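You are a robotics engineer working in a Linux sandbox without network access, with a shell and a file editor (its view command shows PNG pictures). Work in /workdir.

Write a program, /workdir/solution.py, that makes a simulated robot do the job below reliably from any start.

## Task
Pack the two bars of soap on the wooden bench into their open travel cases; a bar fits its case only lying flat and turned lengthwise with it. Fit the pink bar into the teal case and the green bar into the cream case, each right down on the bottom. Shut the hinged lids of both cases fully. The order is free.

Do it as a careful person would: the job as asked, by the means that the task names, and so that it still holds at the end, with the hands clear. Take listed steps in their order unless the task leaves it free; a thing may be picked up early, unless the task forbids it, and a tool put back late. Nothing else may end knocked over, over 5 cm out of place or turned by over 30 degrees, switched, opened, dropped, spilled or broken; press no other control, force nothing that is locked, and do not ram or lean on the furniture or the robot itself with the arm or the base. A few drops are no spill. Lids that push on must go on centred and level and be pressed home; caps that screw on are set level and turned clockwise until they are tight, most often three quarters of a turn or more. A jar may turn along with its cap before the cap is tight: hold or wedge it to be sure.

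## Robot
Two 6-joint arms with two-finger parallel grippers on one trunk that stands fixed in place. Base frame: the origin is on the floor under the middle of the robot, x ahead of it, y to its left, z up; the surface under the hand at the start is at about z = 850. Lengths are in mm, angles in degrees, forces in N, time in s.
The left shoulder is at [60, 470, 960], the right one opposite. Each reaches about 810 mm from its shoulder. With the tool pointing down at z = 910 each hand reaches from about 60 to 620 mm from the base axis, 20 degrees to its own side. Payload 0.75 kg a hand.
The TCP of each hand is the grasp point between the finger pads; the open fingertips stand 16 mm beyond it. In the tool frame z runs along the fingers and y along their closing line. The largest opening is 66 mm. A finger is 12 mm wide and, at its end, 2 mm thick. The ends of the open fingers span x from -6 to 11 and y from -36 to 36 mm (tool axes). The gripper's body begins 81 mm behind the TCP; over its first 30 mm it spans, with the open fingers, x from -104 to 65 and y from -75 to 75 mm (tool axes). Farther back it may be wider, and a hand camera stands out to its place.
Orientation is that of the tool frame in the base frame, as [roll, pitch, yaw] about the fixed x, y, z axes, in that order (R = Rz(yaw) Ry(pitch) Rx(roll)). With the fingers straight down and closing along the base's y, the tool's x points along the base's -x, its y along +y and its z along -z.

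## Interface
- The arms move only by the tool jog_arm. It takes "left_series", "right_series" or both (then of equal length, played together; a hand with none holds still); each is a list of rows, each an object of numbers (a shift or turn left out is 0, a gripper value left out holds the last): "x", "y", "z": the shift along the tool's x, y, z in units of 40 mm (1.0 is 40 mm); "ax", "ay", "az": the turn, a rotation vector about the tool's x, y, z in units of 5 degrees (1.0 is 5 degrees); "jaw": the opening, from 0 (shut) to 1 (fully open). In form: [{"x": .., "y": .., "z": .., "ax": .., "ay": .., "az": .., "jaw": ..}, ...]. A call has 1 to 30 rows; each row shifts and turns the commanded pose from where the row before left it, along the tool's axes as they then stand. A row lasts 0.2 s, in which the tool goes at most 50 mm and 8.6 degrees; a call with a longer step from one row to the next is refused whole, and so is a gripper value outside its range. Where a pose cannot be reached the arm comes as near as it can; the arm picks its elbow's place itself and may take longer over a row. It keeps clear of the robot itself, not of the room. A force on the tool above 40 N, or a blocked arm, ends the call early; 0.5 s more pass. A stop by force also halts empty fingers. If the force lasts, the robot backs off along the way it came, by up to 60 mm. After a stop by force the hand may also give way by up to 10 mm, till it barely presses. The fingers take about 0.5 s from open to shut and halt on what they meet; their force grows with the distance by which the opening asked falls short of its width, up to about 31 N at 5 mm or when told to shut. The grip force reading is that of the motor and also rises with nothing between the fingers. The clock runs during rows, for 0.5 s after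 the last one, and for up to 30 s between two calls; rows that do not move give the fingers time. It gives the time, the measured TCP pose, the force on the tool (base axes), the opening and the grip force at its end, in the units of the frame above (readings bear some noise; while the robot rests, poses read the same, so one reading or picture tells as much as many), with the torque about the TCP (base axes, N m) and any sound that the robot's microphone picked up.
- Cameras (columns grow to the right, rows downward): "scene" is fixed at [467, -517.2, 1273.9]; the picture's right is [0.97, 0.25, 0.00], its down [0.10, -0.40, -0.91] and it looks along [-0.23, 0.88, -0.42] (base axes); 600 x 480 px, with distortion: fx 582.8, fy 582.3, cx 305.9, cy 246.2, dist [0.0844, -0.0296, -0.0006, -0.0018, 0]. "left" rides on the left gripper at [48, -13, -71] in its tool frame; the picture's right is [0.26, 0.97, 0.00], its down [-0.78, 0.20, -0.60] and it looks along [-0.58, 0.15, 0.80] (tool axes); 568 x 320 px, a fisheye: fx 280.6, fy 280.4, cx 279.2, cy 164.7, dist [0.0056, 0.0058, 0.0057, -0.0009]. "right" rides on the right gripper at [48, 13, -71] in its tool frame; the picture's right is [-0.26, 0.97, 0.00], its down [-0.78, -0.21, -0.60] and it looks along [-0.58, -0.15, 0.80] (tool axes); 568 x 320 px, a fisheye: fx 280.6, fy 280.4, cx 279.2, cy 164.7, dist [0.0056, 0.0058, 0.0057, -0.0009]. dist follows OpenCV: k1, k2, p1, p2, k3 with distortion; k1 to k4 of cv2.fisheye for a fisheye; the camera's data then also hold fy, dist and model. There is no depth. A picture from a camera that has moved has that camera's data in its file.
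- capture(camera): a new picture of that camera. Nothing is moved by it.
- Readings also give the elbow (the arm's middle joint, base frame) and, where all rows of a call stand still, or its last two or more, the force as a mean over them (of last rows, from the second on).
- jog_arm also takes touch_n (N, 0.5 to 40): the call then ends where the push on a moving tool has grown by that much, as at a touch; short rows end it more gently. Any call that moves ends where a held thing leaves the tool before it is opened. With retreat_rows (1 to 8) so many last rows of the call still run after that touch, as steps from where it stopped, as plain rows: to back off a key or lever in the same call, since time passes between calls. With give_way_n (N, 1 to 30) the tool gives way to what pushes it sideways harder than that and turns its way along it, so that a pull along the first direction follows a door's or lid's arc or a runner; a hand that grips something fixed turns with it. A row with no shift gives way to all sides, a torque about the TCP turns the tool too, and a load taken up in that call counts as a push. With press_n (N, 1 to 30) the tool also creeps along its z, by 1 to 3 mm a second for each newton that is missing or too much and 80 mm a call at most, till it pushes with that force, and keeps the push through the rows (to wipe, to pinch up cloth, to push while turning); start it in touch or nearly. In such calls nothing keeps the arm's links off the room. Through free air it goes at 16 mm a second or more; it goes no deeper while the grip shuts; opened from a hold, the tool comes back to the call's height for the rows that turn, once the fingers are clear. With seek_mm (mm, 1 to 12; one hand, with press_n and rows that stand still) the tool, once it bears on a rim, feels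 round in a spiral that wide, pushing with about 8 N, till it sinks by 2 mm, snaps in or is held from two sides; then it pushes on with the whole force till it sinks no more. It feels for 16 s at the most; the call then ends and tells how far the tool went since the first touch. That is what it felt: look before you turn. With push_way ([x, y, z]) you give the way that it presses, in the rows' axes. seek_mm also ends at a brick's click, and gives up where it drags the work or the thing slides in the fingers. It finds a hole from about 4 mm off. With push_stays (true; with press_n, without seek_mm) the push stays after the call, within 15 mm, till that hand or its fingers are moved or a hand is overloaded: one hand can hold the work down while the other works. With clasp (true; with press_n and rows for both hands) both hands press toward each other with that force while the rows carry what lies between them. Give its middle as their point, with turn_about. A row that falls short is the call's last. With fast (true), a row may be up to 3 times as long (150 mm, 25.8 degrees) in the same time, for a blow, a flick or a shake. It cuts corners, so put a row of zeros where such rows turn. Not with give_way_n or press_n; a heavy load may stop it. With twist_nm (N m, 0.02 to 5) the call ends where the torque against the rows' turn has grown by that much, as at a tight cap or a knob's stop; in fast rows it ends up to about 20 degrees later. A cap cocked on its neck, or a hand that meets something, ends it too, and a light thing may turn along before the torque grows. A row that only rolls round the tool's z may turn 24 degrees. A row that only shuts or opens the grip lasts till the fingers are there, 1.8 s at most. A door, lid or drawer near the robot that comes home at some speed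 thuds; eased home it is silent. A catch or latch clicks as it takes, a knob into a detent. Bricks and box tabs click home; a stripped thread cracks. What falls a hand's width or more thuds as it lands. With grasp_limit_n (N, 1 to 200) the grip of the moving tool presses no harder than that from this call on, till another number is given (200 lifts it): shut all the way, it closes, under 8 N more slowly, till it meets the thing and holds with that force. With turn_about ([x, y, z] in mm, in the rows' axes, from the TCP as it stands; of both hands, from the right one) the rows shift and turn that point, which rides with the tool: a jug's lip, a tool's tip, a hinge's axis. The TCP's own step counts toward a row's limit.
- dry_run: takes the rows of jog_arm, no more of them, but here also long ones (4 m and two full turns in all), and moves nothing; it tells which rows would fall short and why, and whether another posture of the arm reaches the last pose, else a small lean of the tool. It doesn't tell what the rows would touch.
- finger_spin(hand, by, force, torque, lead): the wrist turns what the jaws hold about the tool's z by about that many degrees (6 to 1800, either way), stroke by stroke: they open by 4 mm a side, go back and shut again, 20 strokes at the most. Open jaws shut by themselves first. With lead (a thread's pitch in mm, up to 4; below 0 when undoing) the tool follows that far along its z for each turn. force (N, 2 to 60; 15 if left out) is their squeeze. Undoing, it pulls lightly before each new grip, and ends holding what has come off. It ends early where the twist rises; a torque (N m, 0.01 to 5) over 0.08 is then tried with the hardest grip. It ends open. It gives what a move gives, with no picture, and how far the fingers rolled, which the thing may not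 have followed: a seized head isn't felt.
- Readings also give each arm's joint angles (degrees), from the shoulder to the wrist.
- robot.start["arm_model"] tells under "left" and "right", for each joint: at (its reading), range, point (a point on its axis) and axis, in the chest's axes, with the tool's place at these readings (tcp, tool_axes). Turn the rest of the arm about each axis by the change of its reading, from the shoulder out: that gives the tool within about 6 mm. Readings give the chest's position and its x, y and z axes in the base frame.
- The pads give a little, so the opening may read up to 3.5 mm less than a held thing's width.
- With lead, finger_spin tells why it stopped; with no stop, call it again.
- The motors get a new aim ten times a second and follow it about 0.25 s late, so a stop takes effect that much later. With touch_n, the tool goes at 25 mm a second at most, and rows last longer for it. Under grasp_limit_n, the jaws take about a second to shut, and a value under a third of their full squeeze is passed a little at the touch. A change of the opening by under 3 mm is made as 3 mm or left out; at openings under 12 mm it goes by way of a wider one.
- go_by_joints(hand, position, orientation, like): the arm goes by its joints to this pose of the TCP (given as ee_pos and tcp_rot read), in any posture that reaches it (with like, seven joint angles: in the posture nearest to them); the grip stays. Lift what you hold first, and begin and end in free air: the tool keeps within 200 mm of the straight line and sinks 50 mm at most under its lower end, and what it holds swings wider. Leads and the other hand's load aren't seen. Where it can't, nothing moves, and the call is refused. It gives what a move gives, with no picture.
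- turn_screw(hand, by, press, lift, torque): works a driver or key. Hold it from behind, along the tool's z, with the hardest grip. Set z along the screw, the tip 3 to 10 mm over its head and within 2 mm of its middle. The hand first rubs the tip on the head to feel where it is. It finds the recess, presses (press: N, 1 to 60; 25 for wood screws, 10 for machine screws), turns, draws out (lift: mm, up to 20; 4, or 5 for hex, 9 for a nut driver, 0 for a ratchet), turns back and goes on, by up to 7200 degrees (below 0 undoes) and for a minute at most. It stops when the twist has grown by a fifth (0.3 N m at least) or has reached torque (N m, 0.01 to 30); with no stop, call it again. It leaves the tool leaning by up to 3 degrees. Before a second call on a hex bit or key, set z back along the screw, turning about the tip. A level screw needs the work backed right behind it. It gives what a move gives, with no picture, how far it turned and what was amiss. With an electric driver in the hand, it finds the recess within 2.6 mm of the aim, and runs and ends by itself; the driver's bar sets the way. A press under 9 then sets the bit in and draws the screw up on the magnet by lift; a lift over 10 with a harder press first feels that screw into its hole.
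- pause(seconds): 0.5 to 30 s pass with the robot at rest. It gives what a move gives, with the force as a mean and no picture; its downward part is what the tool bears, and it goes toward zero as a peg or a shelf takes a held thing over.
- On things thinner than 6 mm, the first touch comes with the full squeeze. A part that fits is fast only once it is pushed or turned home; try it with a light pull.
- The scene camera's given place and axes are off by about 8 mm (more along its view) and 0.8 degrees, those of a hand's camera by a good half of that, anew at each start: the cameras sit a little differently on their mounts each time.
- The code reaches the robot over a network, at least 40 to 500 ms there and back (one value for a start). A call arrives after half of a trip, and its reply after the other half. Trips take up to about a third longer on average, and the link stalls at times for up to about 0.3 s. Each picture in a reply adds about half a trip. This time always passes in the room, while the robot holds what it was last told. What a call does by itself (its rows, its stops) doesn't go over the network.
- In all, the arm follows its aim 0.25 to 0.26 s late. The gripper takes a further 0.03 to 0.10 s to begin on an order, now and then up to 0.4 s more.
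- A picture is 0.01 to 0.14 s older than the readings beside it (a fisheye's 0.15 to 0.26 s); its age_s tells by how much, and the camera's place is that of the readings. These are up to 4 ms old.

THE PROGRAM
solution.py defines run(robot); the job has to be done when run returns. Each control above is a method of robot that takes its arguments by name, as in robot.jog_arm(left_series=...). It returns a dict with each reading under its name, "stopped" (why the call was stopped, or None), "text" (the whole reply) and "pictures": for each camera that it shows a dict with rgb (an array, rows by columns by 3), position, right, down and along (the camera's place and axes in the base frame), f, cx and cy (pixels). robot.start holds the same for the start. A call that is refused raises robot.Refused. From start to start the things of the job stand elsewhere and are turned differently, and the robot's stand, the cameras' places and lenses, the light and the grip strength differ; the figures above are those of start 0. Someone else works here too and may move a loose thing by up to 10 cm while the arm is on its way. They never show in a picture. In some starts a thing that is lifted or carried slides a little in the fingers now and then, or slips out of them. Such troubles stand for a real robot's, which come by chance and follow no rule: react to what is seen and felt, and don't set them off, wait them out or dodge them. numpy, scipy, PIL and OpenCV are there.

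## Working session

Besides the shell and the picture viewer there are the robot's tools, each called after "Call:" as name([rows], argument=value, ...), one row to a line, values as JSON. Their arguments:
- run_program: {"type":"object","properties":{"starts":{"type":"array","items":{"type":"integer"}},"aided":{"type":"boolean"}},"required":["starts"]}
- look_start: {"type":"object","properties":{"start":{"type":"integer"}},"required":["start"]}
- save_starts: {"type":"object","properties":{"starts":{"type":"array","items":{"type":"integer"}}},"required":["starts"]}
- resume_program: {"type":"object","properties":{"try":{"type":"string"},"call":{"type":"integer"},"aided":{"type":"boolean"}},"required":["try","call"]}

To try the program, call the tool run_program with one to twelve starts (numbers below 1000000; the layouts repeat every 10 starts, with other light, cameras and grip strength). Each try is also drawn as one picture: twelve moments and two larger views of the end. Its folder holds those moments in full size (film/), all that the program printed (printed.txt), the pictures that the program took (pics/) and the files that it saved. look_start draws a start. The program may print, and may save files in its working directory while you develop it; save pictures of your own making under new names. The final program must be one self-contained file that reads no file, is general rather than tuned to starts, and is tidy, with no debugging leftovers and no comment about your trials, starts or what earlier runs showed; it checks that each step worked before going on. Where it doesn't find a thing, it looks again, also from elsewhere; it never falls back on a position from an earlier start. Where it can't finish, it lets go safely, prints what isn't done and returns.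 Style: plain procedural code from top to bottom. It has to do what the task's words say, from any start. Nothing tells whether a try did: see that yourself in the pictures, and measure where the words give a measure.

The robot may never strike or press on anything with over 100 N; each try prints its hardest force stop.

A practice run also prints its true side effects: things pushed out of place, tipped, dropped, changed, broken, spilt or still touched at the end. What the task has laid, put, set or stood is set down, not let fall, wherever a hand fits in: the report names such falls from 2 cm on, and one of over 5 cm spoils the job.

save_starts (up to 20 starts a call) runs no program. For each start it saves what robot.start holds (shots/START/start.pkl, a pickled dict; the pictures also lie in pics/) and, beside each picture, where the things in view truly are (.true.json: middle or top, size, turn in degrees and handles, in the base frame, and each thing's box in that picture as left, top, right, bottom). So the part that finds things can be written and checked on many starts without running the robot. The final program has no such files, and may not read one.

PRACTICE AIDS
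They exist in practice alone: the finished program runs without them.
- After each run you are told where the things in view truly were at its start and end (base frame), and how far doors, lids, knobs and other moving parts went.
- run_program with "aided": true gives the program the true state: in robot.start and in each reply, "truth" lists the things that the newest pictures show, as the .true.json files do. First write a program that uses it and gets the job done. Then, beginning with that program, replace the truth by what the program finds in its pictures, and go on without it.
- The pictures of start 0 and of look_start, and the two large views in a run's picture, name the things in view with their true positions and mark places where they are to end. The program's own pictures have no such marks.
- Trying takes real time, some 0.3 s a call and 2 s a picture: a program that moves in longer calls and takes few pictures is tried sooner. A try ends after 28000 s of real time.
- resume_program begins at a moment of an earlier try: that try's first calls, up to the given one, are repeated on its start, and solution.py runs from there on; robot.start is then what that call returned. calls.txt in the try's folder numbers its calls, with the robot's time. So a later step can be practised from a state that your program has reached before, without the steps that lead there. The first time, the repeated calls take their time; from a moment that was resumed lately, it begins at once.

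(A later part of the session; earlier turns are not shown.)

```bash
cd /workdir && sed -n '/^transfer pink/,/^shut/p' runs/014_start26/trace.txt | cut -c1-200 | sed -n '12,34p'; echo ......; sed -n '/^transfer pink/,/^shut/p' runs/014_start28/trace.txt | cut -c1-230 | sed 's/TRUE.*//' | awk '!(/travel/ && /False/) || (++n%40==1)' | sed -n '14,130p'
```

```text
  step [340.1 294.4 892.4]y134 -> True miss [ 1.  -0.5  1.2] F [ 0.6 -1.   7.2] #19
  obs7 #20 pink  0.75/0.99/1.6 | teal  0.48/0.98/0.7 | cream 0.22/0.00/0.0!  lid125.0 TRUE lid125.3 lid125.3 [460.0, 42.0, 865.0] y88
  step [339.9 294.5 880.4]y134 -> True miss [-0.8  0.1  0.3] F [2.2 0.2 6.3] #21
  set_gap left 0 -> None gap 49.2
  step [339.  294.5 925.6]y134 -> True miss [ 0.   0.6 -1.4] F [  1.2  -0.1 -10.3] #23
  obs8 #24 pink  0.73/1.00/0.3 | teal  0.20/1.00/0.3 held [-1.2  0.1 -0.2] [ 0.4 15.2 -0.4] gap 49.2 lid125.0 
 = pick True
 place left pink bar [75,35,0]
  travel [529.7  41.1 924.6]y88 -> False miss [-189.9  254.2   -0.3] F [0] #24
  STOPPED #25 stopped in row 9 (left hand): the held thing left the tool; the commanded pose is now the measured one
  travel [489.7  42.9 924.6]y88 -> False miss [-72.6 219.   26.3] F [-1.5  0.6 -0.9] #25
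 = place None
 set_gap left 66.0 -> None gap 66.0
 anchor_aim left -> None gap 66.0
 step [416.8 261.1 972. ]y124 -> True miss [-0.2  0.6  2.4] F [ 0.9  0.1 -8.8] #28
= transfer True
look_over pink bar
 locate [teal case,pink bar]
  travel [ 343.5  281.9 1018.5]y150 -> True miss [0.4 1.  1. ] F [ 2.2 -0.4 -7.6] #29
  obs9 #30 teal  0.12/1.00/1.8! | FOUND pink  [397.1 277.3 848.7]y132 [ 4.3 -4.1]   BAR [397.2 278.6 861.6] y132 [ 4.3 -4.1] true [400.0, 275.0, 863.0] y133.0 
 = locate True
 travel [359.1 271.8 959.3]y175 -> True miss [0.  1.1 1.1] F [0.8 0.1 5.4] #31
 obs10 #32 pink  1.00/1.00/1.7   BAR [396.3 277.7 863.3] y133 [ 1.9 -1.8] true [400.0, 275.0, 863.0] y133.0 
......
 = locate True
 travel [282.8 137.8 960.7]y152 -> True miss [-0.2  0.  -0.6] F [-10.   12.9  -4.6] #18
 obs5 #19 pink  1.00/0.99/1.1 | teal  1.00/0.86/1.7 | cream 0.38/0.97/1.6  lid125.1 lid126.2 
 locate [teal case,pink bar]
 = locate True
 travel [302.3 163.4 960.7]y102 -> True miss [ 0.9 -0.3  1.1] F [  7.9 -11.6  -1. ] #20
 obs6 #21 pink  1.00/0.98/0.5 | teal  0.63/0.81/2.0 | green 0.73/1.00/1.4 | cream 0.65/0.87/1.4  lid125.1 lid125.9 
= look_over None
locate [teal case,pink bar]
= locate True
transfer pink bar
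 travel [421.8 175.3 947.7]y67 -> True miss [ 0.7  0.3 -1.3] F [-16.9   9.6  -3.1] #22
 obs7 #23 pink  0.51/1.00/0.3 | teal  0.84/0.87/1.8 | green 0.61/0.95/0.9! | no green | cream 0.79/0.68/2.4  lid125.0 lid126.0 
 pick left pink bar [-23.9   0.   30.8]y180
  travel [247.9 101.8 935.7]y-167 -> True miss [-0.2  0.4 -0.4] F [-3.3 14.8 -0.8] #25
  obs8 #26 pink  0.91/0.99/1.5 | teal  0.84/0.98/1.3 | cream 0.31/0.83/1.7  lid125.0 lid125.8 
  travel [295.7 122.8 925.8]y-167 -> True miss [ 0.2 -0.4 -0. ] F [ 0.4 -3.9  6.6] #27
  obs9 #28 pink  0.89/1.00/1.9 | teal  0.73/0.93/1.3 | cream 0.23/0.82/0.4  lid125.1 lid125.8 
  step [295.7 122.7 908.8]y-167 -> True miss [0.2 0.4 0.1] F [ 1.  -4.   6.6] #29
  obs10 #30 pink  0.95/0.99/1.5 | teal  0.66/0.93/1.3 | cream 0.12/0.97/1.1  lid125.1 lid125.8 
  step [295.7 122.7 892.8]y-167 -> True miss [ 0.3 -0.1  0. ] F [ 0.8 -2.7  6.8] #31
  obs11 #32 pink  0.91/0.99/1.6 | teal  0.65/0.96/1.5  lid125.2 
  step [295.7 122.6 880.8]y-166 -> True miss [ 0.1 -0.1 -0.2] F [-0.1 -3.8  6.6] #33
  set_gap left 0 -> None gap 49.1
  STOPPED #35 stopped in row 7 (left hand): the held thing left the tool; the commanded pose is now the measured one
  step [295.9 122.5 925.6]y-166 -> False miss [ 0.1 -0.5 -1.6] F [ 0.9 -2.6  2.7] #35
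 = pick False
 set_gap left 66.0 -> None gap 65.9
 anchor_aim left -> None gap 65.9
 step [295.8 122.1 971.6]y-166 -> True miss [-0.7  0.   0.2] F [ -1.2   1.6 -10.6] #38
= transfer True
look_over pink bar
 locate [teal case,pink bar]
  travel [ 238.8  172.  1018.5]y124 -> True miss [-0.9  0.2 -0.8] F [  7.5 -13.9   0.9] #39
  obs12 #40 teal  0.79/0.93/1.1 | green 0.78/1.00/0.6 | cream 0.97/0.96/1.7 | FOUND pink  [320.  127.  850.2]y13 [ 0.3 -2.7]  lid125.2 lid125.6 BAR [320.6 127.1 863.2] y13 [ 0.3 -2.7] true [319.0, 129.0, 863.0] y15.0 
 = locate True
 travel [282.9 135.9 960.9]y152 -> True miss [-0.1  0.8  0.9] F [-9.5 13.2 -2.6] #41
 obs13 #42 teal  1.00/0.85/1.2 | cream 0.37/0.97/1.1 | pink  1.00/1.00/1.1  lid125.1 lid125.5 BAR [320.  127.6 864.2] y13 [ 0.7 -2.3] true [319.0, 129.0, 863.0] y15.0 
 locate [teal case,pink bar]
 = locate True
 travel [302.5 162.1 961.9]y102 -> True miss [-0.3  0.9 -0.5] F [ 12.3 -14.5   2.1] #43
 obs14 #44 teal  0.65/0.80/1.6 | green 0.73/1.00/0.5 | cream 0.65/0.88/1.4 | pink  1.00/1.00/1.0  lid125.1 lid125.5 BAR [320.2 127.4 863.7] y13 [ 0.4 -1.9] true [319.0, 129.0, 863.0] y15.0 
= look_over None
locate [teal case,pink bar]
= locate True
SEATED False [ -6.8 100.8   0.7] [  0.4  -1.9 -54. ]
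transfer pink bar
 travel [421.5 173.8 947.7]y67 -> True miss [-1.8  0.6  0.1] F [-16.3   9.5  -1.7] #45
 obs15 #46 teal  0.85/0.83/1.6 | green 0.64/1.00/0.5! | no green | cream 0.77/0.65/2.1 | pink  0.51/1.00/1.7  lid125.1 lid125.6 BAR [320.5 127.3 863. ] y13 [ 0.5 -1.7] true [319.0, 129.0, 863.0] y15.0 
 pick left pink bar [-23.9   0.   30.8]y180
  travel [251.8 100.2 937.8]y-167 -> True miss [ 0.  -0.7 -0.4] F [-4.  16.1 -2.9] #48
  obs16 #49 teal  0.87/0.99/1.2 | cream 0.33/0.81/1.5 | pink  0.94/1.00/2.2  lid125.1 lid125.5 BAR [320.4 127.2 863.2] y14 [ 0.4 -1.2] true [319.0, 129.0, 863.0] y15.0 
  travel [297.5 121.5 926.5]y-167 -> True miss [-1.3  0.4 -1.5] F [-0.9  0.9  2.7] #50
  obs17 #51 teal  0.70/0.91/0.9 | cream 0.19/0.91/0.4 | pink  0.97/1.00/2.5  lid125.1 lid125.5 BAR [320.2 127.2 863.4] y14 [ 0.4 -1. ] true [319.0, 129.0, 863.0] y15.0 
  step [297.3 121.5 909.5]y-166 -> True miss [ 0.2 -0.5  1.8] F [ 1.6 -3.8  7.4] #52
  obs18 #53 teal  0.67/0.92/0.6 | cream 0.13/0.97/0.7 | pink  0.96/1.00/2.4  lid125.1 lid125.5 BAR [320.1 127.2 863.5] y14 [ 0.3 -0.8] true [319.0, 129.0, 863.0] y15.0 
  step [297.2 121.5 893.6]y-166 -> True miss [-0.6 -0.9  1. ] F [ 0.  -4.   6.4] #54
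  obs19 #55 teal  0.66/0.95/0.7 | pink  0.91/0.99/1.9  lid125.1 BAR [320.1 127.2 863.6] y14 [ 0.4 -0.7] true [319.0, 129.0, 863.0] y15.0 
  step [297.1 121.4 881.7]y-166 -> True miss [ 0.1 -0.6  0.4] F [ 1.1 -3.2  7. ] #56
  set_gap left 0 -> None gap 49.1
  step [297.2 120.8 927. ]y-166 -> True miss [-0.4  0.1 -2.9] F [ -0.1   1.6 -12.1] #58
  obs20 #59 pink  0.86/1.00/0.2 | teal  0.39/0.16/4.2! | no teal  | cream 0.30/0.84/0.3 held [-17.4   0.    9.4] [ 0.4 24.7 -0.2] gap 49.1 lid125.5 
 = pick True
 place left pink bar [75,35,0]
  travel [493.4  87.4 925.9]y67 -> False miss [-191.8   38.1   -1.9] F [0] #59
 = place None
 step [296.8 120.9 926.6]y-166 -> True miss [-0.2 -0.5 -0.6] F [  1.4   1.  -10.8] #60
 place left pink bar [60,0]
 = place None
 step [296.6 120.4 926.6]y-166 -> True miss [-0.2 -0.7  0.4] F [  1.6  -0.9 -10.5] #61
 place left pink bar [90,45,0]
 = place None
 step [296.4 119.8 926.6]y-166 -> True miss [-0.4 -1.3  1.9] F [ 3.  -7.6 -5.9] #62
 lay_down left 25
  travel [306.8 223.5 925.9]y-45 -> False miss [  -4.6 -106.7    2.6] F [ 3.  -7.6 -5.9] #62
  travel [306.8 253.5 925.9]y-45 -> False miss [  -4.6 -136.7    2.6] F [ 3.  -7.6 -5.9] #62
  travel [266.4 299.8 925.9]y-180 -> False miss [  29.2 -180.5    2.6] F [ 3.  -7.6 -5.9] #62
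  travel [356.4 299.8 925.9]y-180 -> False miss [ -60.8 -180.5    2.6] F [ 3.  -7.6 -5.9] #62
  travel [393.5 283.2 925.9]y-135 -> False miss [ -96.7 -166.6    2.6] F [ 3.  -7.6 -5.9] #62
  travel [440.2 276.4 925.9]y-90 -> False miss [-140.6 -160.8    2.6] F [ 3.  -7.6 -5.9] #62
  travel [516.8 253.5 925.9]y-45 -> False miss [-214.6 -136.7    2.6] F [ 3.  -7.6 -5.9] #62
  travel [516.8 283.5 925.9]y-45 -> False miss [-214.6 -166.7    2.6] F [ 3.  -7.6 -5.9] #62
  travel [576.8 223.5 925.9]y-45 -> False miss [-274.6 -106.7    2.6] F [ 3.  -7.6 -5.9] #62
  travel [576.8 253.5 925.9]y-45 -> False miss [-274.6 -136.7    2.6] F [ 3.  -7.6 -5.9] #62
  travel [530.2 336.4 925.9]y-90 -> False miss [-230.6 -220.8    2.6] F [ 3.  -7.6 -5.9] #62
  travel [273.5 223.2 925.9]y-135 -> False miss [  23.3 -106.6    2.6] F [ 3.  -7.6 -5.9] #62
  travel [273.5 253.2 925.9]y-135 -> False miss [  23.3 -136.6    2.6] F [ 3.  -7.6 -5.9] #62
  travel [290.2 -83.6 925.9]y-90 -> False miss [  9.4 199.2   2.6] F [ 3.  -7.6 -5.9] #62
  travel [410.2 246.4 925.9]y-90 -> False miss [-110.6 -130.8    2.6] F [ 3.  -7.6 -5.9] #62
  travel [336.8 313.5 925.9]y-45 -> False miss [ -34.6 -196.7    2.6] F [ 3.  -7.6 -5.9] #62
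  travel [416.4 299.8 925.9]y-180 -> False miss [-120.8 -180.5    2.6] F [ 3.  -7.6 -5.9] #62
  travel [483.5 253.2 925.9]y-135 -> False miss [-186.7 -136.6    2.6] F [ 3.  -7.6 -5.9] #62
  travel [483.5 283.2 925.9]y-135 -> False miss [-186.7 -166.6    2.6] F [ 3.  -7.6 -5.9] #62
  travel [543.5 223.2 925.9]y-135 -> False miss [-246.7 -106.6    2.6] F [ 3.  -7.6 -5.9] #62
  travel [543.5 253.2 925.9]y-135 -> False miss [-246.7 -136.6    2.6] F [ 3.  -7.6 -5.9] #62
  travel [506.4 359.8 925.9]y-180 -> False miss [-210.8 -240.5    2.6] F [ 3.  -7.6 -5.9] #62
  obs21 #63 pink  0.85/1.00/0.1 | teal  0.39/0.19/0.8! | no teal  | cream 0.37/0.76/11.4! | no cream held [-17.4   0.    9.4] [ 0.4 24.8 -0.2] gap 49.1  
  step [296.  118.6 891.8]y-166 -> True miss [-0.1  1.  -0.5] F [ 2.2 -3.1  5.4] #64
  obs22 #65 pink  0.85/1.00/0.3 | teal  0.50/0.14/0.5! | no teal  | cream 0.13/0.81/1.1 held [-17.3   0.    9.3] [ 0.3 24.9 -0.2] gap 49.1 lid125.5 
  step [295.6 119.8 881.6]y-165 -> True miss [0.2 0.1 0.5] F [ 1.5 -2.7  8. ] #66
  set_gap left 66.0 -> None gap 66.1
 = lay_down None
 step [295.4 120.4 921.7]y-166 -> True miss [ 0.3  0.7 -0.6] F [  0.3   1.  -10.6] #68
 set_gap left 66.0 -> None gap 66.1
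 step [295.7 121.2 971.7]y-165 -> True miss [-0.5 -0.1  0.4] F [  0.1   1.9 -10. ] #69
= transfer True
look_over pink bar
 locate [teal case,pink bar]
  travel [ 238.7  170.1 1018.5]y124 -> True miss [-0.4 -0.9 -0.2] F [  7.5 -13.2   1.6] #70
  obs23 #71 teal  0.76/0.58/6.5 | green 0.92/0.17/4.7! | FOUND green [ 300.5 -195.6  850. ]y91 [0. 0.] | cream 0.94/0.17/5.4! | no cream | FOUND pink  [308.3 127.8 845.9]y13 [ 0.5 -3.1]  lid125.1 BAR [309.  127.9 858.9] y13 [ 0.5 
 = locate True
 travel [271.5 137.4 956.6]y151 -> True miss [ 1.3 -0.3  0.2] F [-9.5 13.8 -1.4] #72
 obs24 #73 teal  1.00/0.45/4.0! | FOUND teal  [422.7  88.8 850. ]y71 [0. 0.] | pink  1.00/1.00/6.4 | no cream  lid120.3 BAR [308.2 128.5 861.8] y14 [ 0.5 -3.1] true [318.0, 127.0, 863.0] y15.0 
 locate [teal case,pink bar]
 = locate True
 travel [291.4 163.4 959.5]y101 -> True miss [0.9 0.  0.6] F [  9.8 -14.1   1.6] #74
 obs25 #75 teal  0.57/0.81/4.0 | green 0.71/1.00/2.4 | pink  1.00/1.00/2.9 | no cream  lid120.6 BAR [307.2 129.1 864.3] y14 [ 0.3 -3.2] true [318.0, 127.0, 863.0] y15.0 
```

```bash
cd /workdir && ls && wc -l src/*.py && cat build.sh && cat src/p1_base.py
```

```text
a1.py
a10.py
a11.py
a12.py
a2.py
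a3.py
a4.py
a5.py
a6.py
a7.py
a8.py
a9.py
build.sh
dev.py
ed.py
fing.pkl
fit0.py
fits0.pkl
kin.py
mo.py
mont.py
pics
rows.pkl
rp.py
runs
shots
show_truth.py
solution.py
src
src_v1
src_v2
start0
t1.py
t2.out
t2.py
t3.py
t4.py
t5.py
v1.py
var1.py
  123 src/dbg.py
  250 src/p1_base.py
  205 src/p2_vision.py
  177 src/p3_find.py
  302 src/p4_move.py
  352 src/p5_task.py
 1409 total
#!/bin/bash
cd /workdir
if [ "$1" = final ]; then cat src/p*.py > solution.py; else cat src/p*.py src/dbg.py | sed "s/@FAULT@/$1/" > solution.py; fi
python3 -c "import ast;ast.parse(open('solution.py').read())" && wc -l solution.py
"""Packs two bars of soap into their travel cases and shuts the lids.

The arms are soft and their readings are a few degrees off, so everything is measured with
the hand cameras: outlines of the bars, cases and fingers are fitted to each picture, and one
Kalman filter keeps the places of the things together with the errors of both arms.
Lengths are in mm and angles in degrees; a pose is a 4 x 4 matrix.
"""
import itertools
from functools import partial
from types import SimpleNamespace

import cv2
import numpy as np
from numpy.linalg import inv, norm
from scipy.spatial.transform import Rotation

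PAIRS = (("pink bar", "teal case"), ("green bar", "cream case"))
BENCH = 850.0
WORK_AREA = np.array([[200.0, -480.0], [640.0, 620.0]])
# The top view of the work area: the size of its cells, and their places (rows go with y).
CELL, MAP_HEIGHT = 3.0, BENCH + 20
MAP_GRID = np.stack(np.broadcast_arrays(*np.meshgrid(*[np.arange(*ends, CELL) for ends in WORK_AREA.T]), MAP_HEIGHT), -1)

# A thing's frame lies in the middle of its underside, x lengthwise; a case's hinge is at +y.
BAR_HALF = np.array([39.0, 25.0, 13.0])
BAR_MIDDLE = BAR_HALF * [0, 0, 1]
CASE_HALF = np.array([47.0, 32.0, 15.0])
CASE_FLOOR, CASE_RIM = 4.0, 30.0
HINGE = np.array([0.0, 32.0, 31.0])
LID_THICKNESS, LID_OPEN = 7.6, 125.0

FULL_GAP = 66.0
FINGERTIP = np.array([3.5, 0.0, 16.7])
DOWN = np.diag([-1.0, 1.0, -1.0, 1.0])
JOINTS = [0, 1, 3, 4, 5, 6]
# How far each joint stops from its aim when it comes from above and from below.
JOINT_LAG = np.array([[0.12, 2.15, 0.77, 0.12, 0.23, 0.2], [-0.13, 0.2, -0.04, -0.12, -0.25, -0.18]])


# ---------------------------------------------------------------- geometry

def frame(shift=(0, 0, 0), turn=(0, 0, 0)):
    """The pose with this origin and this rotation vector."""
    pose = np.eye(4)
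    pose[:3, :3] = cv2.Rodrigues(np.radians(np.array(turn, float)))[0]
    pose[:3, 3] = shift
    return pose


def raised(pose, height):
    return frame((0, 0, height)) @ pose


def turn_of(pose):
    return Rotation.from_matrix(pose[:3, :3]).as_rotvec(degrees=True)


def yaw_of(pose):
    return np.degrees(np.arctan2(pose[1, 0], pose[0, 0]))


def apply(pose, points):
    return np.asarray(points, float) @ pose[:3, :3].T + pose[:3, 3]


def unit(vectors):
    return vectors / (norm(vectors, axis=-1, keepdims=True) + 1e-12)


def rounded_box(low, high, radius, steps):
    """Points on the corners of a box with rounded edges."""
    low, high = np.array(low, float), np.array(high, float)
    a, b = np.meshgrid(*[np.linspace(0, np.pi / 2, steps)] * 2)
    corner = np.stack([np.cos(a) * np.cos(b), np.sin(a) * np.cos(b), np.sin(b)], -1).reshape(-1, 3)
    corner = (high - low) / 2 + radius * (corner - 1)
    return np.vstack([(low + high) / 2 + corner * s for s in itertools.product((1, -1), repeat=3)])


def case_ring(inset, height):
    """Points round the wall of a case, so far in from its outside."""
    angle = np.radians(np.linspace(0, 90, 7))
    radius = 14.4 - inset
    corner = CASE_HALF[:2] - 14.4 + radius * np.c_[np.cos(angle), np.sin(angle)]
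    ring = np.vstack([corner * s for s in itertools.product((1, -1), repeat=2)])
    return np.c_[ring, np.full(len(ring), height)]


def lid_frame(angle):
    return frame(HINGE, (-angle, 0, 0))


def finger_parts(gap):
    """The two wedges, then the two knuckles behind them, as convex parts in the tool frame."""
    wedge = [[-1.5, -0.1, 16.7], [8.6, -0.1, 16.7], [-1.5, 1.8, 16.7], [8.6, 1.8, 16.7],
             [-17.5, 4.2, -30], [18.3, 6.2, -30], [-17.5, 20.8, -30], [18.3, 20.8, -30]]
    knuckle = [[x, y, z] for y in (5, 29) for x, z in ((-18, -30), (25, -44), (29, -52), (24, -80), (-35, -80))]
    return [(np.array(part) + [0, gap / 2, 0]) * [1, side, 1] for part in (wedge, knuckle) for side in (1, -1)]


BAR_SHAPE = rounded_box(-BAR_HALF * [1, 1, 0], BAR_HALF * [1, 1, 2], 10.5, 6)
CASE_SHAPE = np.vstack([case_ring(*ring) for ring in ((0, 29), (0, 7), (0.9, 3.6), (3.2, 1.1), (7, 0))])
CASE_MOUTH = case_ring(3, 29)
LID_SHAPE = rounded_box((-47, -64, 0.5), (47, 0, LID_THICKNESS), 3, 4)
TAB_SHAPE = rounded_box((-12, -73, 1.5), (12, -60, 4.7), 0.7, 2)


# ---------------------------------------------------------------- arms and their kinematics

def make_arm(start, hand, slots):
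    model = start["arm_model"][hand]
    side = 1 if hand == "left" else -1
    chest = np.array(start["chest position"])
    tool = frame(chest + model["tcp"])
    tool[:3, :3] = Rotation.from_matrix(np.transpose(model["tool_axes"])).as_matrix()
    mount = frame((48, -12.6 * side, -70.5), (0, 0, 90 - 14.83 * side)) @ frame(turn=(-36.62, 0, 0))
    points = chest + np.array(model["point"])[JOINTS]
    arm = SimpleNamespace(
        hand=hand, side=side, slots=slots, tool=tool, mount=mount, points=points, shoulder=points[1],
        axes=unit(np.array(model["axis"])[JOINTS]), at=np.array(model["at"])[JOINTS],
        limits=np.array(model["range"], float)[JOINTS], lag=JOINT_LAG.copy(), rising=np.zeros(6, int),
        aim=None, load=None, parked=False, calibrated=False, asked_gap=None, heard="")
    read(arm, start)
    return arm


def forward(arm, joints):
    """The tool's pose at these joint angles, and its change per degree of each joint."""
    pose, points, axes = np.eye(4), [], []
    for point, axis, angle in zip(arm.points, arm.axes, joints - arm.at):
        points.append(apply(pose, point))
        axes.append(pose[:3, :3] @ axis)
        step = frame(turn=axis * angle)
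        step[:3, 3] = point - step[:3, :3] @ point
        pose = pose @ step
    pose = pose @ arm.tool
    return pose, np.hstack([np.radians(np.cross(axes, pose[:3, 3] - points)), axes]).T


def inverse(arm, goal, joints):
    """The joint angles near the given ones that reach a pose, or None."""
    weight = np.array([1, 1, 1, 3.5, 3.5, 3.5])
    for _ in range(30):
        pose, jacobian = forward(arm, joints)
        error = weight * np.r_[goal[:3, 3] - pose[:3, 3], turn_of(goal @ inv(pose))]
        if norm(error) < 0.01:
            return joints
        jacobian = jacobian * weight[:, None]
        step = np.linalg.solve(jacobian.T @ jacobian + 0.002 * np.eye(6), jacobian.T @ error)
        joints = joints + step * min(1, 20 / np.abs(step).max())
    return None


def read(arm, reply):
    """Takes over the arm's readings; the pose reads finer than the joints do."""
    pose = frame(reply[arm.hand + "_ee_pos"])
    pose[:3, :3] = Rotation.from_euler("xyz", reply[arm.hand + "_tcp_rot"], degrees=True).as_matrix()
    coarse = np.array(reply[arm.hand + "_joint angles"])[JOINTS]
    fine = inverse(arm, pose, coarse)
    arm.joints = coarse if fine is None else fine
    arm.gap = reply[arm.hand + "_finger_gap"]


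# ---------------------------------------------------------------- what is known of arms and things

def make_thing(name, slots):
    """A thing without an anchor is not found yet, lost or, if it is a bar that is done, packed.
    Once handled, a bar may lie anyhow, and a case may hold its bar and have its lid at any angle."""
    return SimpleNamespace(name=name, is_case="case" in name, slots=slots, anchor=None, last_place=None,
                           holder=None, handled=False, done=False)


def make_world(robot):
    """The filter's state holds, in this order: the error of a single picture (pose and edge
    offset); for each arm the errors of its joints, its base and its camera mount; and for
    each thing a shift and a turn from its anchor pose and the angle of its lid."""
    slots = iter(np.split(np.arange(72), np.cumsum([7, 15, 15, 7, 7, 7, 7])))
    world = SimpleNamespace(robot=robot, state=np.zeros(72), covariance=np.zeros((72, 72)), blur=next(slots))
    world.arms = [make_arm(robot.start, hand, next(slots)) for hand in ("left", "right")]
    world.things = {name: make_thing(name, next(slots)) for pair in PAIRS for name in pair}
    for bar, case in PAIRS:
        world.things[bar].case = world.things[case]
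    world.fingers = make_thing("fingers", next(slots))
    world.fingers.anchor = np.eye(4)
    world.bare = np.zeros(MAP_GRID.shape[:2], np.float32)
    for arm in world.arms:
        loosen(world, arm.slots, [1, 0.7, 0.7, 3, 3, 3, 2, 2, 3, 2.6, 2.6, 5, 0.3, 0.3, 0.3])
    return world


def loosen(world, slots, spread):
    world.covariance[slots, slots] += np.square(spread)


def restart(world, slots, spread):
    world.state[slots] = 0
    world.covariance[slots] = 0
    world.covariance[:, slots] = 0
    loosen(world, slots, spread)


def set_thing(world, thing, anchor, spread, lid=0.0, holder=None):
    """Forgets where a thing was and starts from this pose (in the tool frame, if it is held)."""
    thing.anchor, thing.holder = anchor, holder
    restart(world, thing.slots, spread)
    world.state[thing.slots[6]] = lid


def lose(thing, place):
    thing.anchor, thing.holder, thing.last_place = None, None, place


def is_lost(thing):
    return thing.anchor is None and (thing.is_case or not thing.done)


def tool_pose(arm, state, joints=None):
    """Where the tool truly is at these joint readings."""
    error = state[arm.slots]
    return frame(error[6:9]) @ forward(arm, (arm.joints if joints is None else joints) + error[:6])[0]


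def camera_mount(arm, state):
    error = state[arm.slots]
    return arm.mount @ frame(error[9:12], error[12:])


def camera_pose(arm, state):
    return tool_pose(arm, state) @ camera_mount(arm, state)


def own_pose(thing, state):
    """A thing's pose in the base frame or, if it is held, in the tool frame."""
    change = state[thing.slots]
    return thing.anchor @ frame(change[:3], change[3:6])


def lid_angle(thing, state):
    return state[thing.slots[6]]


def place_of(world, thing):
    return own_pose(thing, world.state)[:3, 3]


def apart(world, thing, other):
    return norm((place_of(world, thing) - place_of(world, other))[:2])


def standing_things(world):
    return [thing for thing in world.things.values() if thing.anchor is not None and thing.holder is None]
```

```bash
cd /workdir && cat src/p2_vision.py && cat src/p3_find.py
```

```text
# ---------------------------------------------------------------- outlines in pictures

def project(picture, points):
    """Fisheye pixels of points in the camera's frame."""
    radius = norm(points[..., :2], axis=-1) + 1e-9
    angle = np.arctan2(radius, points[..., 2])
    scale = angle * np.polyval([*picture["dist"][::-1], 1], angle ** 2) / radius
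    return points[..., :2] * scale[..., None] * [picture["f"], picture["fy"]] + [picture["cx"], picture["cy"]]


def outline(picture, pose, vertices):
    """Evenly spaced points on the outline of a convex part, their pixels and outward normals."""
    seen = apply(pose, vertices)
    ahead = unit(unit(seen).mean(0))
    across = unit(np.cross([0.1, 1, 0], ahead))
    flat = seen @ np.c_[across, np.cross(ahead, across)] / np.maximum(seen @ ahead, 1)[:, None]
    order = cv2.convexHull(np.float32(1000 * flat), returnPoints=False)[:, 0]
    corners = vertices[np.r_[order, order[0]]]
    length = np.r_[0, np.cumsum(norm(np.diff(project(picture, apply(pose, corners)), axis=0), axis=1))]
    spots = np.linspace(0, length[-1], int(np.clip(length[-1] / 3, 8, 300)), endpoint=False) + 0.2
    points, onward = [np.stack([np.interp(s, length, c) for c in corners.T], 1) for s in (spots, spots + 0.1)]
    pixels = project(picture, apply(pose, points))
    normals = unit(project(picture, apply(pose, onward)) - pixels)[:, ::-1] * [1, -1]
    return points, pixels, normals * np.sign(np.sum((pixels - pixels.mean(0)) * normals))


def parts_of(thing, arm):
    """The convex parts of a thing, each with whether it turns with the lid."""
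    if thing.name == "fingers":
        return [(part, False) for part in finger_parts(arm.gap)]
    if thing.is_case:
        return [(CASE_SHAPE, False), (LID_SHAPE, True), (TAB_SHAPE, True)]
    return [(BAR_SHAPE, False)]


def placed_parts(thing, pose, lid):
    return [apply(pose @ lid_frame(lid) if hinged else pose, part) for part, hinged in parts_of(thing, None)]


def seen_from(arm, thing, state):
    """A thing's pose in the frame of this arm's camera."""
    carried = thing.holder is arm or thing.name == "fingers"
    return inv(camera_mount(arm, state) if carried else camera_pose(arm, state)) @ own_pose(thing, state)


def outlines(view, thing, state):
    pose = seen_from(view.arm, thing, state)
    lid = pose @ lid_frame(lid_angle(thing, state))
    return [outline(view.picture, lid if hinged else pose, part) for part, hinged in parts_of(thing, view.arm)]


def cover(view, shapes, margin):
    """The mask of the pixels within so many pixels of any of these outlines."""
    mask = np.zeros(view.rgb.shape[:2], np.uint8)
    for _, pixels, _ in shapes:
        polygon = np.int32(np.round(pixels * 8))
        cv2.fillPoly(mask, [polygon], 1, shift=3)
        if margin:
            cv2.polylines(mask, [polygon], True, 1, 2 * margin, shift=3)
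    return mask


def masked(mask, pixels):
    columns, rows = np.int32(np.clip(np.round(pixels), 0, np.array(mask.shape[::-1]) - 1)).T
    return mask[rows, columns] > 0


def sample(image, pixels):
    pixels = np.float32(pixels)
    return cv2.remap(image, pixels[..., 0], pixels[..., 1], cv2.INTER_LINEAR)


def make_view(arm, picture):
    rgb = cv2.GaussianBlur(np.float32(picture["rgb"]), (0, 0), 0.6)
    return SimpleNamespace(arm=arm, picture=picture, rgb=rgb)


def hidden_from(world, view, thing):
    """The pixels where a thing's outline cannot be trusted to show."""
    others = [] if thing is world.fingers else [world.fingers]
    if thing.holder is None and thing is not world.fingers:
        others += [other for other in standing_things(world) if other is not thing]
    if view.arm.load not in (None, thing):
        others.append(view.arm.load)
    mask = np.zeros(view.rgb.shape[:2], np.uint8)
    for other in others:
        shapes = outlines(view, other, world.state)
        if other.is_case and not thing.is_case and apart(world, thing, other) < 60:
            # A bar in or on a case shows through its mouth, and in front of the inside of its lid.
            pose = seen_from(view.arm, other, world.state)
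            mask |= cover(view, shapes[:1], 0) & ~cover(view, [outline(view.picture, pose, CASE_MOUTH)], 0)
            if inv(pose @ lid_frame(lid_angle(other, world.state)))[2, 3] > 0:
                mask |= cover(view, shapes[1:], 2)
        else:
            mask |= cover(view, shapes, 4)
    mask[:3] = mask[-3:] = mask[:, :3] = mask[:, -3:] = 1
    return mask


# Weights of log red, green and blue that are higher inside a thing than outside, and the least step.
CONTRAST = {
    "pink bar": ((0.4, -1.4, 1), 0.09), "green bar": ((-0.8, 1.2, -0.3), 0.1), "teal case": ((-1, 1, 0), 0.2),
    "cream case": ((-1, 0, 1), 0.05), "mouth": ((-0.3, -0.4, -0.3), 0.1), "fingers": ((-0.3, -0.4, -0.3), 0.4)}


def find_edges(view, pixels, normals, reach, kind):
    """How far along each normal the edge lies, or NaN where there is none."""
    weights, least = CONTRAST[kind]
    steps = np.arange(-reach - 2.5, reach + 2.6, 0.5)
    line = pixels[:, None] + normals[:, None] * steps[:, None]
    along = normals[:, None, ::-1] * [1, -1]
    colours = np.mean([sample(view.rgb, line + k * along) for k in (-1, 0, 1)], 0)
    contrast = np.log(colours + 8) @ weights
    fall = contrast[:, 2:-8] - contrast[:, 8:-2]
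    # Cream is cooler than the wood, but warmer than most else that may lie behind it.
    strength = np.maximum(fall, -fall - 0.03) if kind == "cream case" else fall
    best = np.argmax(strength * (1 - 0.4 * (steps[5:-5] / reach) ** 2), 1)
    rows = np.arange(len(pixels))
    window = rows[:, None], best[:, None] + np.arange(11)
    if kind == "cream case":
        profile = -contrast[window] * np.sign(fall[rows, best])[:, None]
    else:
        profile = np.einsum("nsc,nc->ns", colours[window], colours[window][:, -1] - colours[window][:, 0])
    slope = np.maximum(np.diff(profile), 0) ** 2 + 1e-12
    offset = steps[best + 5] + slope @ np.arange(-2.25, 2.3, 0.5) / slope.sum(1)
    return np.where(strength[rows, best] > least, offset, np.nan)


def match_edges(view, thing, state, hidden, reach):
    """Pairs the visible points of a thing's outline with edges of the picture."""
    shapes = outlines(view, thing, state)
    masks = [cover(view, [shape], 0) for shape in shapes]
    lines = [(shape, hinged, thing.name, masks[:i] + masks[i + 1:])
             for i, (shape, (_, hinged)) in enumerate(zip(shapes, parts_of(thing, view.arm)))]
    if thing.name == "cream case" and not thing.handled:
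        pose = seen_from(view.arm, thing, state)
        mouth = outline(view.picture, pose, CASE_MOUTH)
        outward = np.sign(mouth[0]) * np.maximum(np.abs(mouth[0]) - (CASE_HALF - 14.4), 0) * [1, 1, 0]
        near = np.sum(outward * (inv(pose)[:3, 3] - mouth[0]), 1) > 0
        lines.append(([column[near] for column in mouth], False, "mouth", masks[1:]))
    found = []
    for (points, pixels, normals), hinged, kind, others in lines:
        free = ~masked(np.maximum.reduce([hidden, *others]), pixels + 2.5 * normals) & ~masked(hidden, pixels)
        if kind == "fingers":
            free &= points[:, 2] > -15
        if free.any():
            offsets = find_edges(view, pixels[free], normals[free], reach, kind)
            found.append(np.c_[points[free], np.full(free.sum(), hinged), pixels[free], normals[free], offsets])
    table = np.vstack(found) if found else np.zeros((0, 9))
    return SimpleNamespace(points=table[:, :3], hinged=table[:, 3:4] > 0, pixels=table[:, 4:6], normals=table[:, 6:8],
                           offsets=table[:, 8], in_view=1 - masked(hidden, np.vstack([shape[1] for shape in shapes])).mean())


def edge_errors(world, view, thing, state, edges):
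    """How far the edges lie outside the outline that this state predicts, in pixels."""
    blur = state[world.blur]
    pose = seen_from(view.arm, thing, state) @ frame(blur[:3], blur[3:6])
    points = np.where(edges.hinged, apply(lid_frame(lid_angle(thing, state)), edges.points), edges.points)
    moved = project(view.picture, apply(pose, points)) - edges.pixels
    return edges.offsets - np.sum(moved * edges.normals, 1) - blur[6]


def fit(world, view, thing, guess=None, reaches=(8, 6, 4, 3, 2)):
    """One iterated Kalman update from a thing's outline; the world itself is left as it is.

    The result tells how many outline points were in view, which share of them lie on an edge,
    and how surprising the new state is."""
    restart(world, world.blur, [0.2, 0.2, 0.2, 0.15, 0.15, 0.15, 0.3])
    slots = np.r_[world.blur, view.arm.slots, thing.slots]
    state = world.state if guess is None else guess
    hidden = hidden_from(world, view, thing)
    cross = world.covariance[:, slots]
    for reach in reaches:
        edges = match_edges(view, thing, state, hidden, reach)
        found = np.isfinite(edges.offsets)
        if found.sum() < 12:
            return SimpleNamespace(in_view=edges.in_view, count=len(found), support=0.0, surprise=0.0)
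        errors = edge_errors(world, view, thing, state, edges)[found]
        nudged = [edge_errors(world, view, thing, state + 0.01 * (np.arange(len(state)) == i), edges)[found] for i in slots]
        jacobian = (errors[:, None] - np.transpose(nudged)) / 0.01
        target = errors + jacobian @ (state - world.state)[slots]
        for scale in (reach / 2, reach / 4, reach / 4):
            weighted = jacobian.T / (1 + (errors / scale) ** 2) / max(1, reach / 3)
            gain = inv(np.eye(len(slots)) + weighted @ jacobian @ cross[slots]) @ weighted
            pull = gain @ target
            state = world.state + cross @ pull
            errors = target - jacobian @ cross[slots] @ pull
    return SimpleNamespace(
        state=state, covariance=world.covariance - cross @ gain @ jacobian @ cross.T, in_view=edges.in_view, count=len(found),
        support=np.sum(np.abs(errors) < 1.2) / len(found), surprise=np.sqrt(abs(pull @ cross[slots] @ pull)))


def accept(world, result):
    world.state = result.state
    world.covariance = (result.covariance + result.covariance.T) / 2


def calibrate_camera(world, view):
    """Finds how the camera sits on the hand from the outline of the fingers."""
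    result = fit(world, view, world.fingers, reaches=(30, 25, 20, 12, 8, 5, 3, 2, 2))
    view.arm.calibrated = result.support > 0.6
    if view.arm.calibrated:
        accept(world, result)


# ---------------------------------------------------------------- finding things by their colour

def ramp(values, zero, one):
    return np.clip((values - zero) / (one - zero), 0, 1)


def colour_map(logs, name):
    """How much each pixel looks like the thing, from 0 to 1, by its colour against the wood's."""
    red, green, blue = np.moveaxis(logs, -1, 0)
    warm, yellow = red - green, green - blue
    if name == "pink bar":
        return ramp(0.4 * warm - yellow, 0.15, 0.3) * ramp(warm, -0.15, -0.05)
    if name == "green bar":
        return ramp(warm, -0.2, -0.35) * ramp(yellow, -0.2, -0.1) * ramp(green, -0.4, -0.1)
    if name == "teal case":
        return ramp(warm, -0.25, -0.4) * ramp(yellow, -0.08, -0.18) * ramp(yellow, -0.6, -0.48)
    return ramp(warm + yellow, -0.05, -0.17) * ramp(yellow, -0.3, -0.2) * ramp(warm, -0.3, -0.2) * ramp(green, -1.2, -0.8)


def map_cells(points, eye):
    """Where points fall on the top view when they are seen from the eye."""
    flat = eye[:2] + (points[..., :2] - eye[:2]) * (eye[2] - MAP_HEIGHT) / np.maximum(eye[2] - points[..., 2:], 15)
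    return (flat - WORK_AREA[0]) / CELL


def map_pixels(world, view):
    """The pixel of each cell of the top view, and which pixels are clear of the hand and its load."""
    in_hand = [world.fingers] + [view.arm.load] * (view.arm.load is not None)
    clear = 1 - cover(view, [shape for part in in_hand for shape in outlines(view, part, world.state)], 3)
    return project(view.picture, apply(inv(camera_pose(view.arm, world.state)), MAP_GRID)), clear


def against_wood(view, pixels, clear):
    """The picture's log colours less those of the bench's wood."""
    logs = np.log(cv2.GaussianBlur(view.rgb, (0, 0), 0.8) + 4)
    bench = sample(logs, pixels)[sample(np.float32(clear), pixels) > 0.99]
    warm, yellow = -np.diff(bench).T
    wood = bench[(warm > 0) & (warm < 0.5) & (yellow > 0.1)]
    return logs - np.median(wood if len(wood) > 100 else logs.reshape(-1, 3), 0)


def filling(view, thing, state, colour, hidden):
    """How much more of the thing's colour there is inside its outline than just outside."""
    shapes = outlines(view, thing, state)
    inside, around = cover(view, shapes, 0), cover(view, shapes, 8) - cover(view, shapes, 2)
    return cv2.mean(colour, inside * (1 - hidden))[0] - cv2.mean(colour, around * (1 - hidden))[0]


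def postures(thing):
    """The ways in which a thing may stand: its pose over a spot of the bench, and its lid's angle."""
    if thing.is_case:
        return [(np.eye(4), lid) for lid in ((LID_OPEN, 90, 55, 25, 0) if thing.handled else (LID_OPEN,))]
    rests = [(13, 0, 0)] + [(26, 0, 20), (26, 0, -20), (27, 30, 0), (27, -30, 0), (25, 90, 0), (43, 0, 0)] * thing.handled
    return [(frame((0, 0, height), (roll, pitch, 0)) @ frame(-BAR_MIDDLE), 0) for height, roll, pitch in rests]


def guesses(world, view, thing, posture, lid, colour, visible):
    """The poses at which a thing's silhouette matches its colour in the top view best."""
    eye = camera_pose(view.arm, world.state)[:3, 3]
    blobs = cv2.GaussianBlur(colour * visible, (0, 0), 6)
    peaks = np.argwhere((blobs == cv2.dilate(blobs, np.ones((15, 15)))) & (blobs > 0.3))
    half, play = 36, 14
    padded = np.pad(np.where(visible, colour, np.float32(0.4)), half + play, constant_values=0.4)
    found = []
    for row, column in sorted(peaks, key=lambda peak: -blobs[tuple(peak)])[:12]:
        patch = padded[row:row + 2 * (half + play) + 1, column:column + 2 * (half + play) + 1]
        place = np.r_[MAP_GRID[row, column, :2], BENCH]
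        if thing.anchor is not None and norm(place - place_of(world, thing)) > 170:
            continue
        for yaw in range(0, 360 if thing.is_case else 180, 10):
            pose = frame(place, (0, 0, yaw)) @ posture
            shapes = [map_cells(points, eye) for points in placed_parts(thing, pose, lid)]
            middle = np.vstack(shapes).mean(0)
            inside = np.zeros((2 * half + 1,) * 2, np.uint8)
            for shape in shapes:
                cv2.fillConvexPoly(inside, cv2.convexHull(np.int32(np.round(shape - middle + half))), 1)
            around = cv2.dilate(inside, cv2.getStructuringElement(cv2.MORPH_ELLIPSE, (9, 9))) - inside
            template = np.float32(inside / inside.sum() - around / max(around.sum(), 1))
            _, score, _, best = cv2.minMaxLoc(cv2.matchTemplate(patch, template, cv2.TM_CCORR))
            pose[:2, 3] += CELL * (np.array(best) - play + [column, row] - middle)
            found.append((score, pose))
    distinct = []
    for score, pose in sorted(found, key=lambda guess: -guess[0]):
        alike = [norm((pose - other)[:3, 3]) < 15 and norm(turn_of(inv(other) @ pose)) < 25 for other in distinct]
        if score > 0.3 and len(distinct) < (3 if thing.handled else 5) and not any(alike):
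            distinct.append(pose)
    return distinct


def convincing(thing, result):
    return (result.count >= 25 and result.support > (0.53 if thing.is_case else 0.7)
            and result.surprise < min(4 + result.count / 25, 8))


def track(world, view, thing):
    """Fits a thing where it is expected; the result is taken over if it convinces."""
    for reaches in ((8, 6, 4, 3, 2), (20, 14, 10, 6, 4, 3, 2)):
        result = fit(world, view, thing, reaches=reaches)
        if convincing(thing, result):
            accept(world, result)
            break
    return result


def search(world, view, thing):
    """Looks for a thing all over the picture, and tells whether it is there."""
    pixels, clear = map_pixels(world, view)
    logs = against_wood(view, pixels, clear)
    names = next(pair for pair in PAIRS if thing.name in pair) if thing.is_case and thing.handled else [thing.name]
    colour = np.float32(np.max([colour_map(logs, name) for name in names], 0))
    top_view = sample(colour, pixels), sample(np.float32(clear), pixels) > 0.99
    starts = [(pose, lid) for posture, lid in postures(thing) for pose in guesses(world, view, thing, posture, lid, *top_view)]
    spread = [40, 40, 0, 0, 0, 20, 2 * thing.is_case]
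    if thing.handled:
        spread = [40, 40, 0, 0, 0, 20, 8] if thing.is_case else [10, 10, 10, 8, 8, 8, 0]
    anchor, trials = thing.anchor, []
    for pose, lid in starts:
        trial = SimpleNamespace(**{**vars(world), "state": world.state.copy(), "covariance": world.covariance.copy()})
        set_thing(trial, thing, pose, spread, lid)
        result = fit(trial, view, thing)
        if convincing(thing, result) and result.in_view > 0.6:
            fill = filling(view, thing, result.state, colour, hidden_from(trial, view, thing))
            if fill + result.support > 1.7:
                trials.append((result.support + fill, result, pose, seen_from(view.arm, thing, result.state)))
    thing.anchor = anchor
    if not trials:
        return False
    _, result, pose, seen = max(trials, key=lambda trial: trial[0])
    if anchor is not None:
        # It may be the arm that is off, and not the thing that has moved.
        change = inv(thing.anchor) @ camera_pose(view.arm, world.state) @ seen
        if not thing.is_case and change[0, 0] < 0:
            change = change @ frame(turn=(0, 0, 180))
        guess = world.state.copy()
        guess[thing.slots[:6]] = np.r_[change[:3, 3], turn_of(change)]
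        unmoved = fit(world, view, thing, guess, reaches=(4, 4, 3, 2))
        if convincing(thing, unmoved) and unmoved.surprise < 3.5:
            accept(world, unmoved)
            return True
    thing.anchor = pose
    accept(world, result)
    return True


def note_bare_wood(world, view):
    pixels, clear = map_pixels(world, view)
    eye = camera_pose(view.arm, world.state)[:3, 3]
    visible = (sample(np.float32(clear), pixels) > 0.99) & (norm(MAP_GRID - eye, axis=-1) < 2 * (eye[2] - BENCH))
    tint = np.abs(np.diff(sample(against_wood(view, pixels, clear), pixels))).max(-1)
    world.bare[visible] = tint[visible] < 0.13


def observe(world, arm):
    """Takes a picture, updates all that it shows, and returns the things that were seen.
    A thing that should be in plain view and is not is lost."""
    view = make_view(arm, world.robot.capture(camera=arm.hand)["pictures"][arm.hand])
    if not arm.calibrated and arm.gap > FULL_GAP - 2:
        calibrate_camera(world, view)
    seen = []
    # What is harder to make out comes later, when more of what might mislead is accounted for.
    for thing in sorted(world.things.values(), key=lambda thing: (
            thing.holder is None, thing.anchor is None, thing.handled and not thing.is_case, "cream" in thing.name)):
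        if thing.holder is arm:
            loosen(world, thing.slots, [4, 0.5, 5, 1, 6, 1, 0])
            found = convincing(thing, track(world, view, thing))
        elif thing.anchor is not None:
            result = track(world, view, thing)
            found = convincing(thing, result) or result.in_view > 0.25 and search(world, view, thing)
            if not found and result.in_view > 0.7 and result.support < 0.4:
                lose(thing, place_of(world, thing))
        else:
            found = is_lost(thing) and search(world, view, thing)
        seen += [thing] * bool(found)
    note_bare_wood(world, view)
    return seen
```

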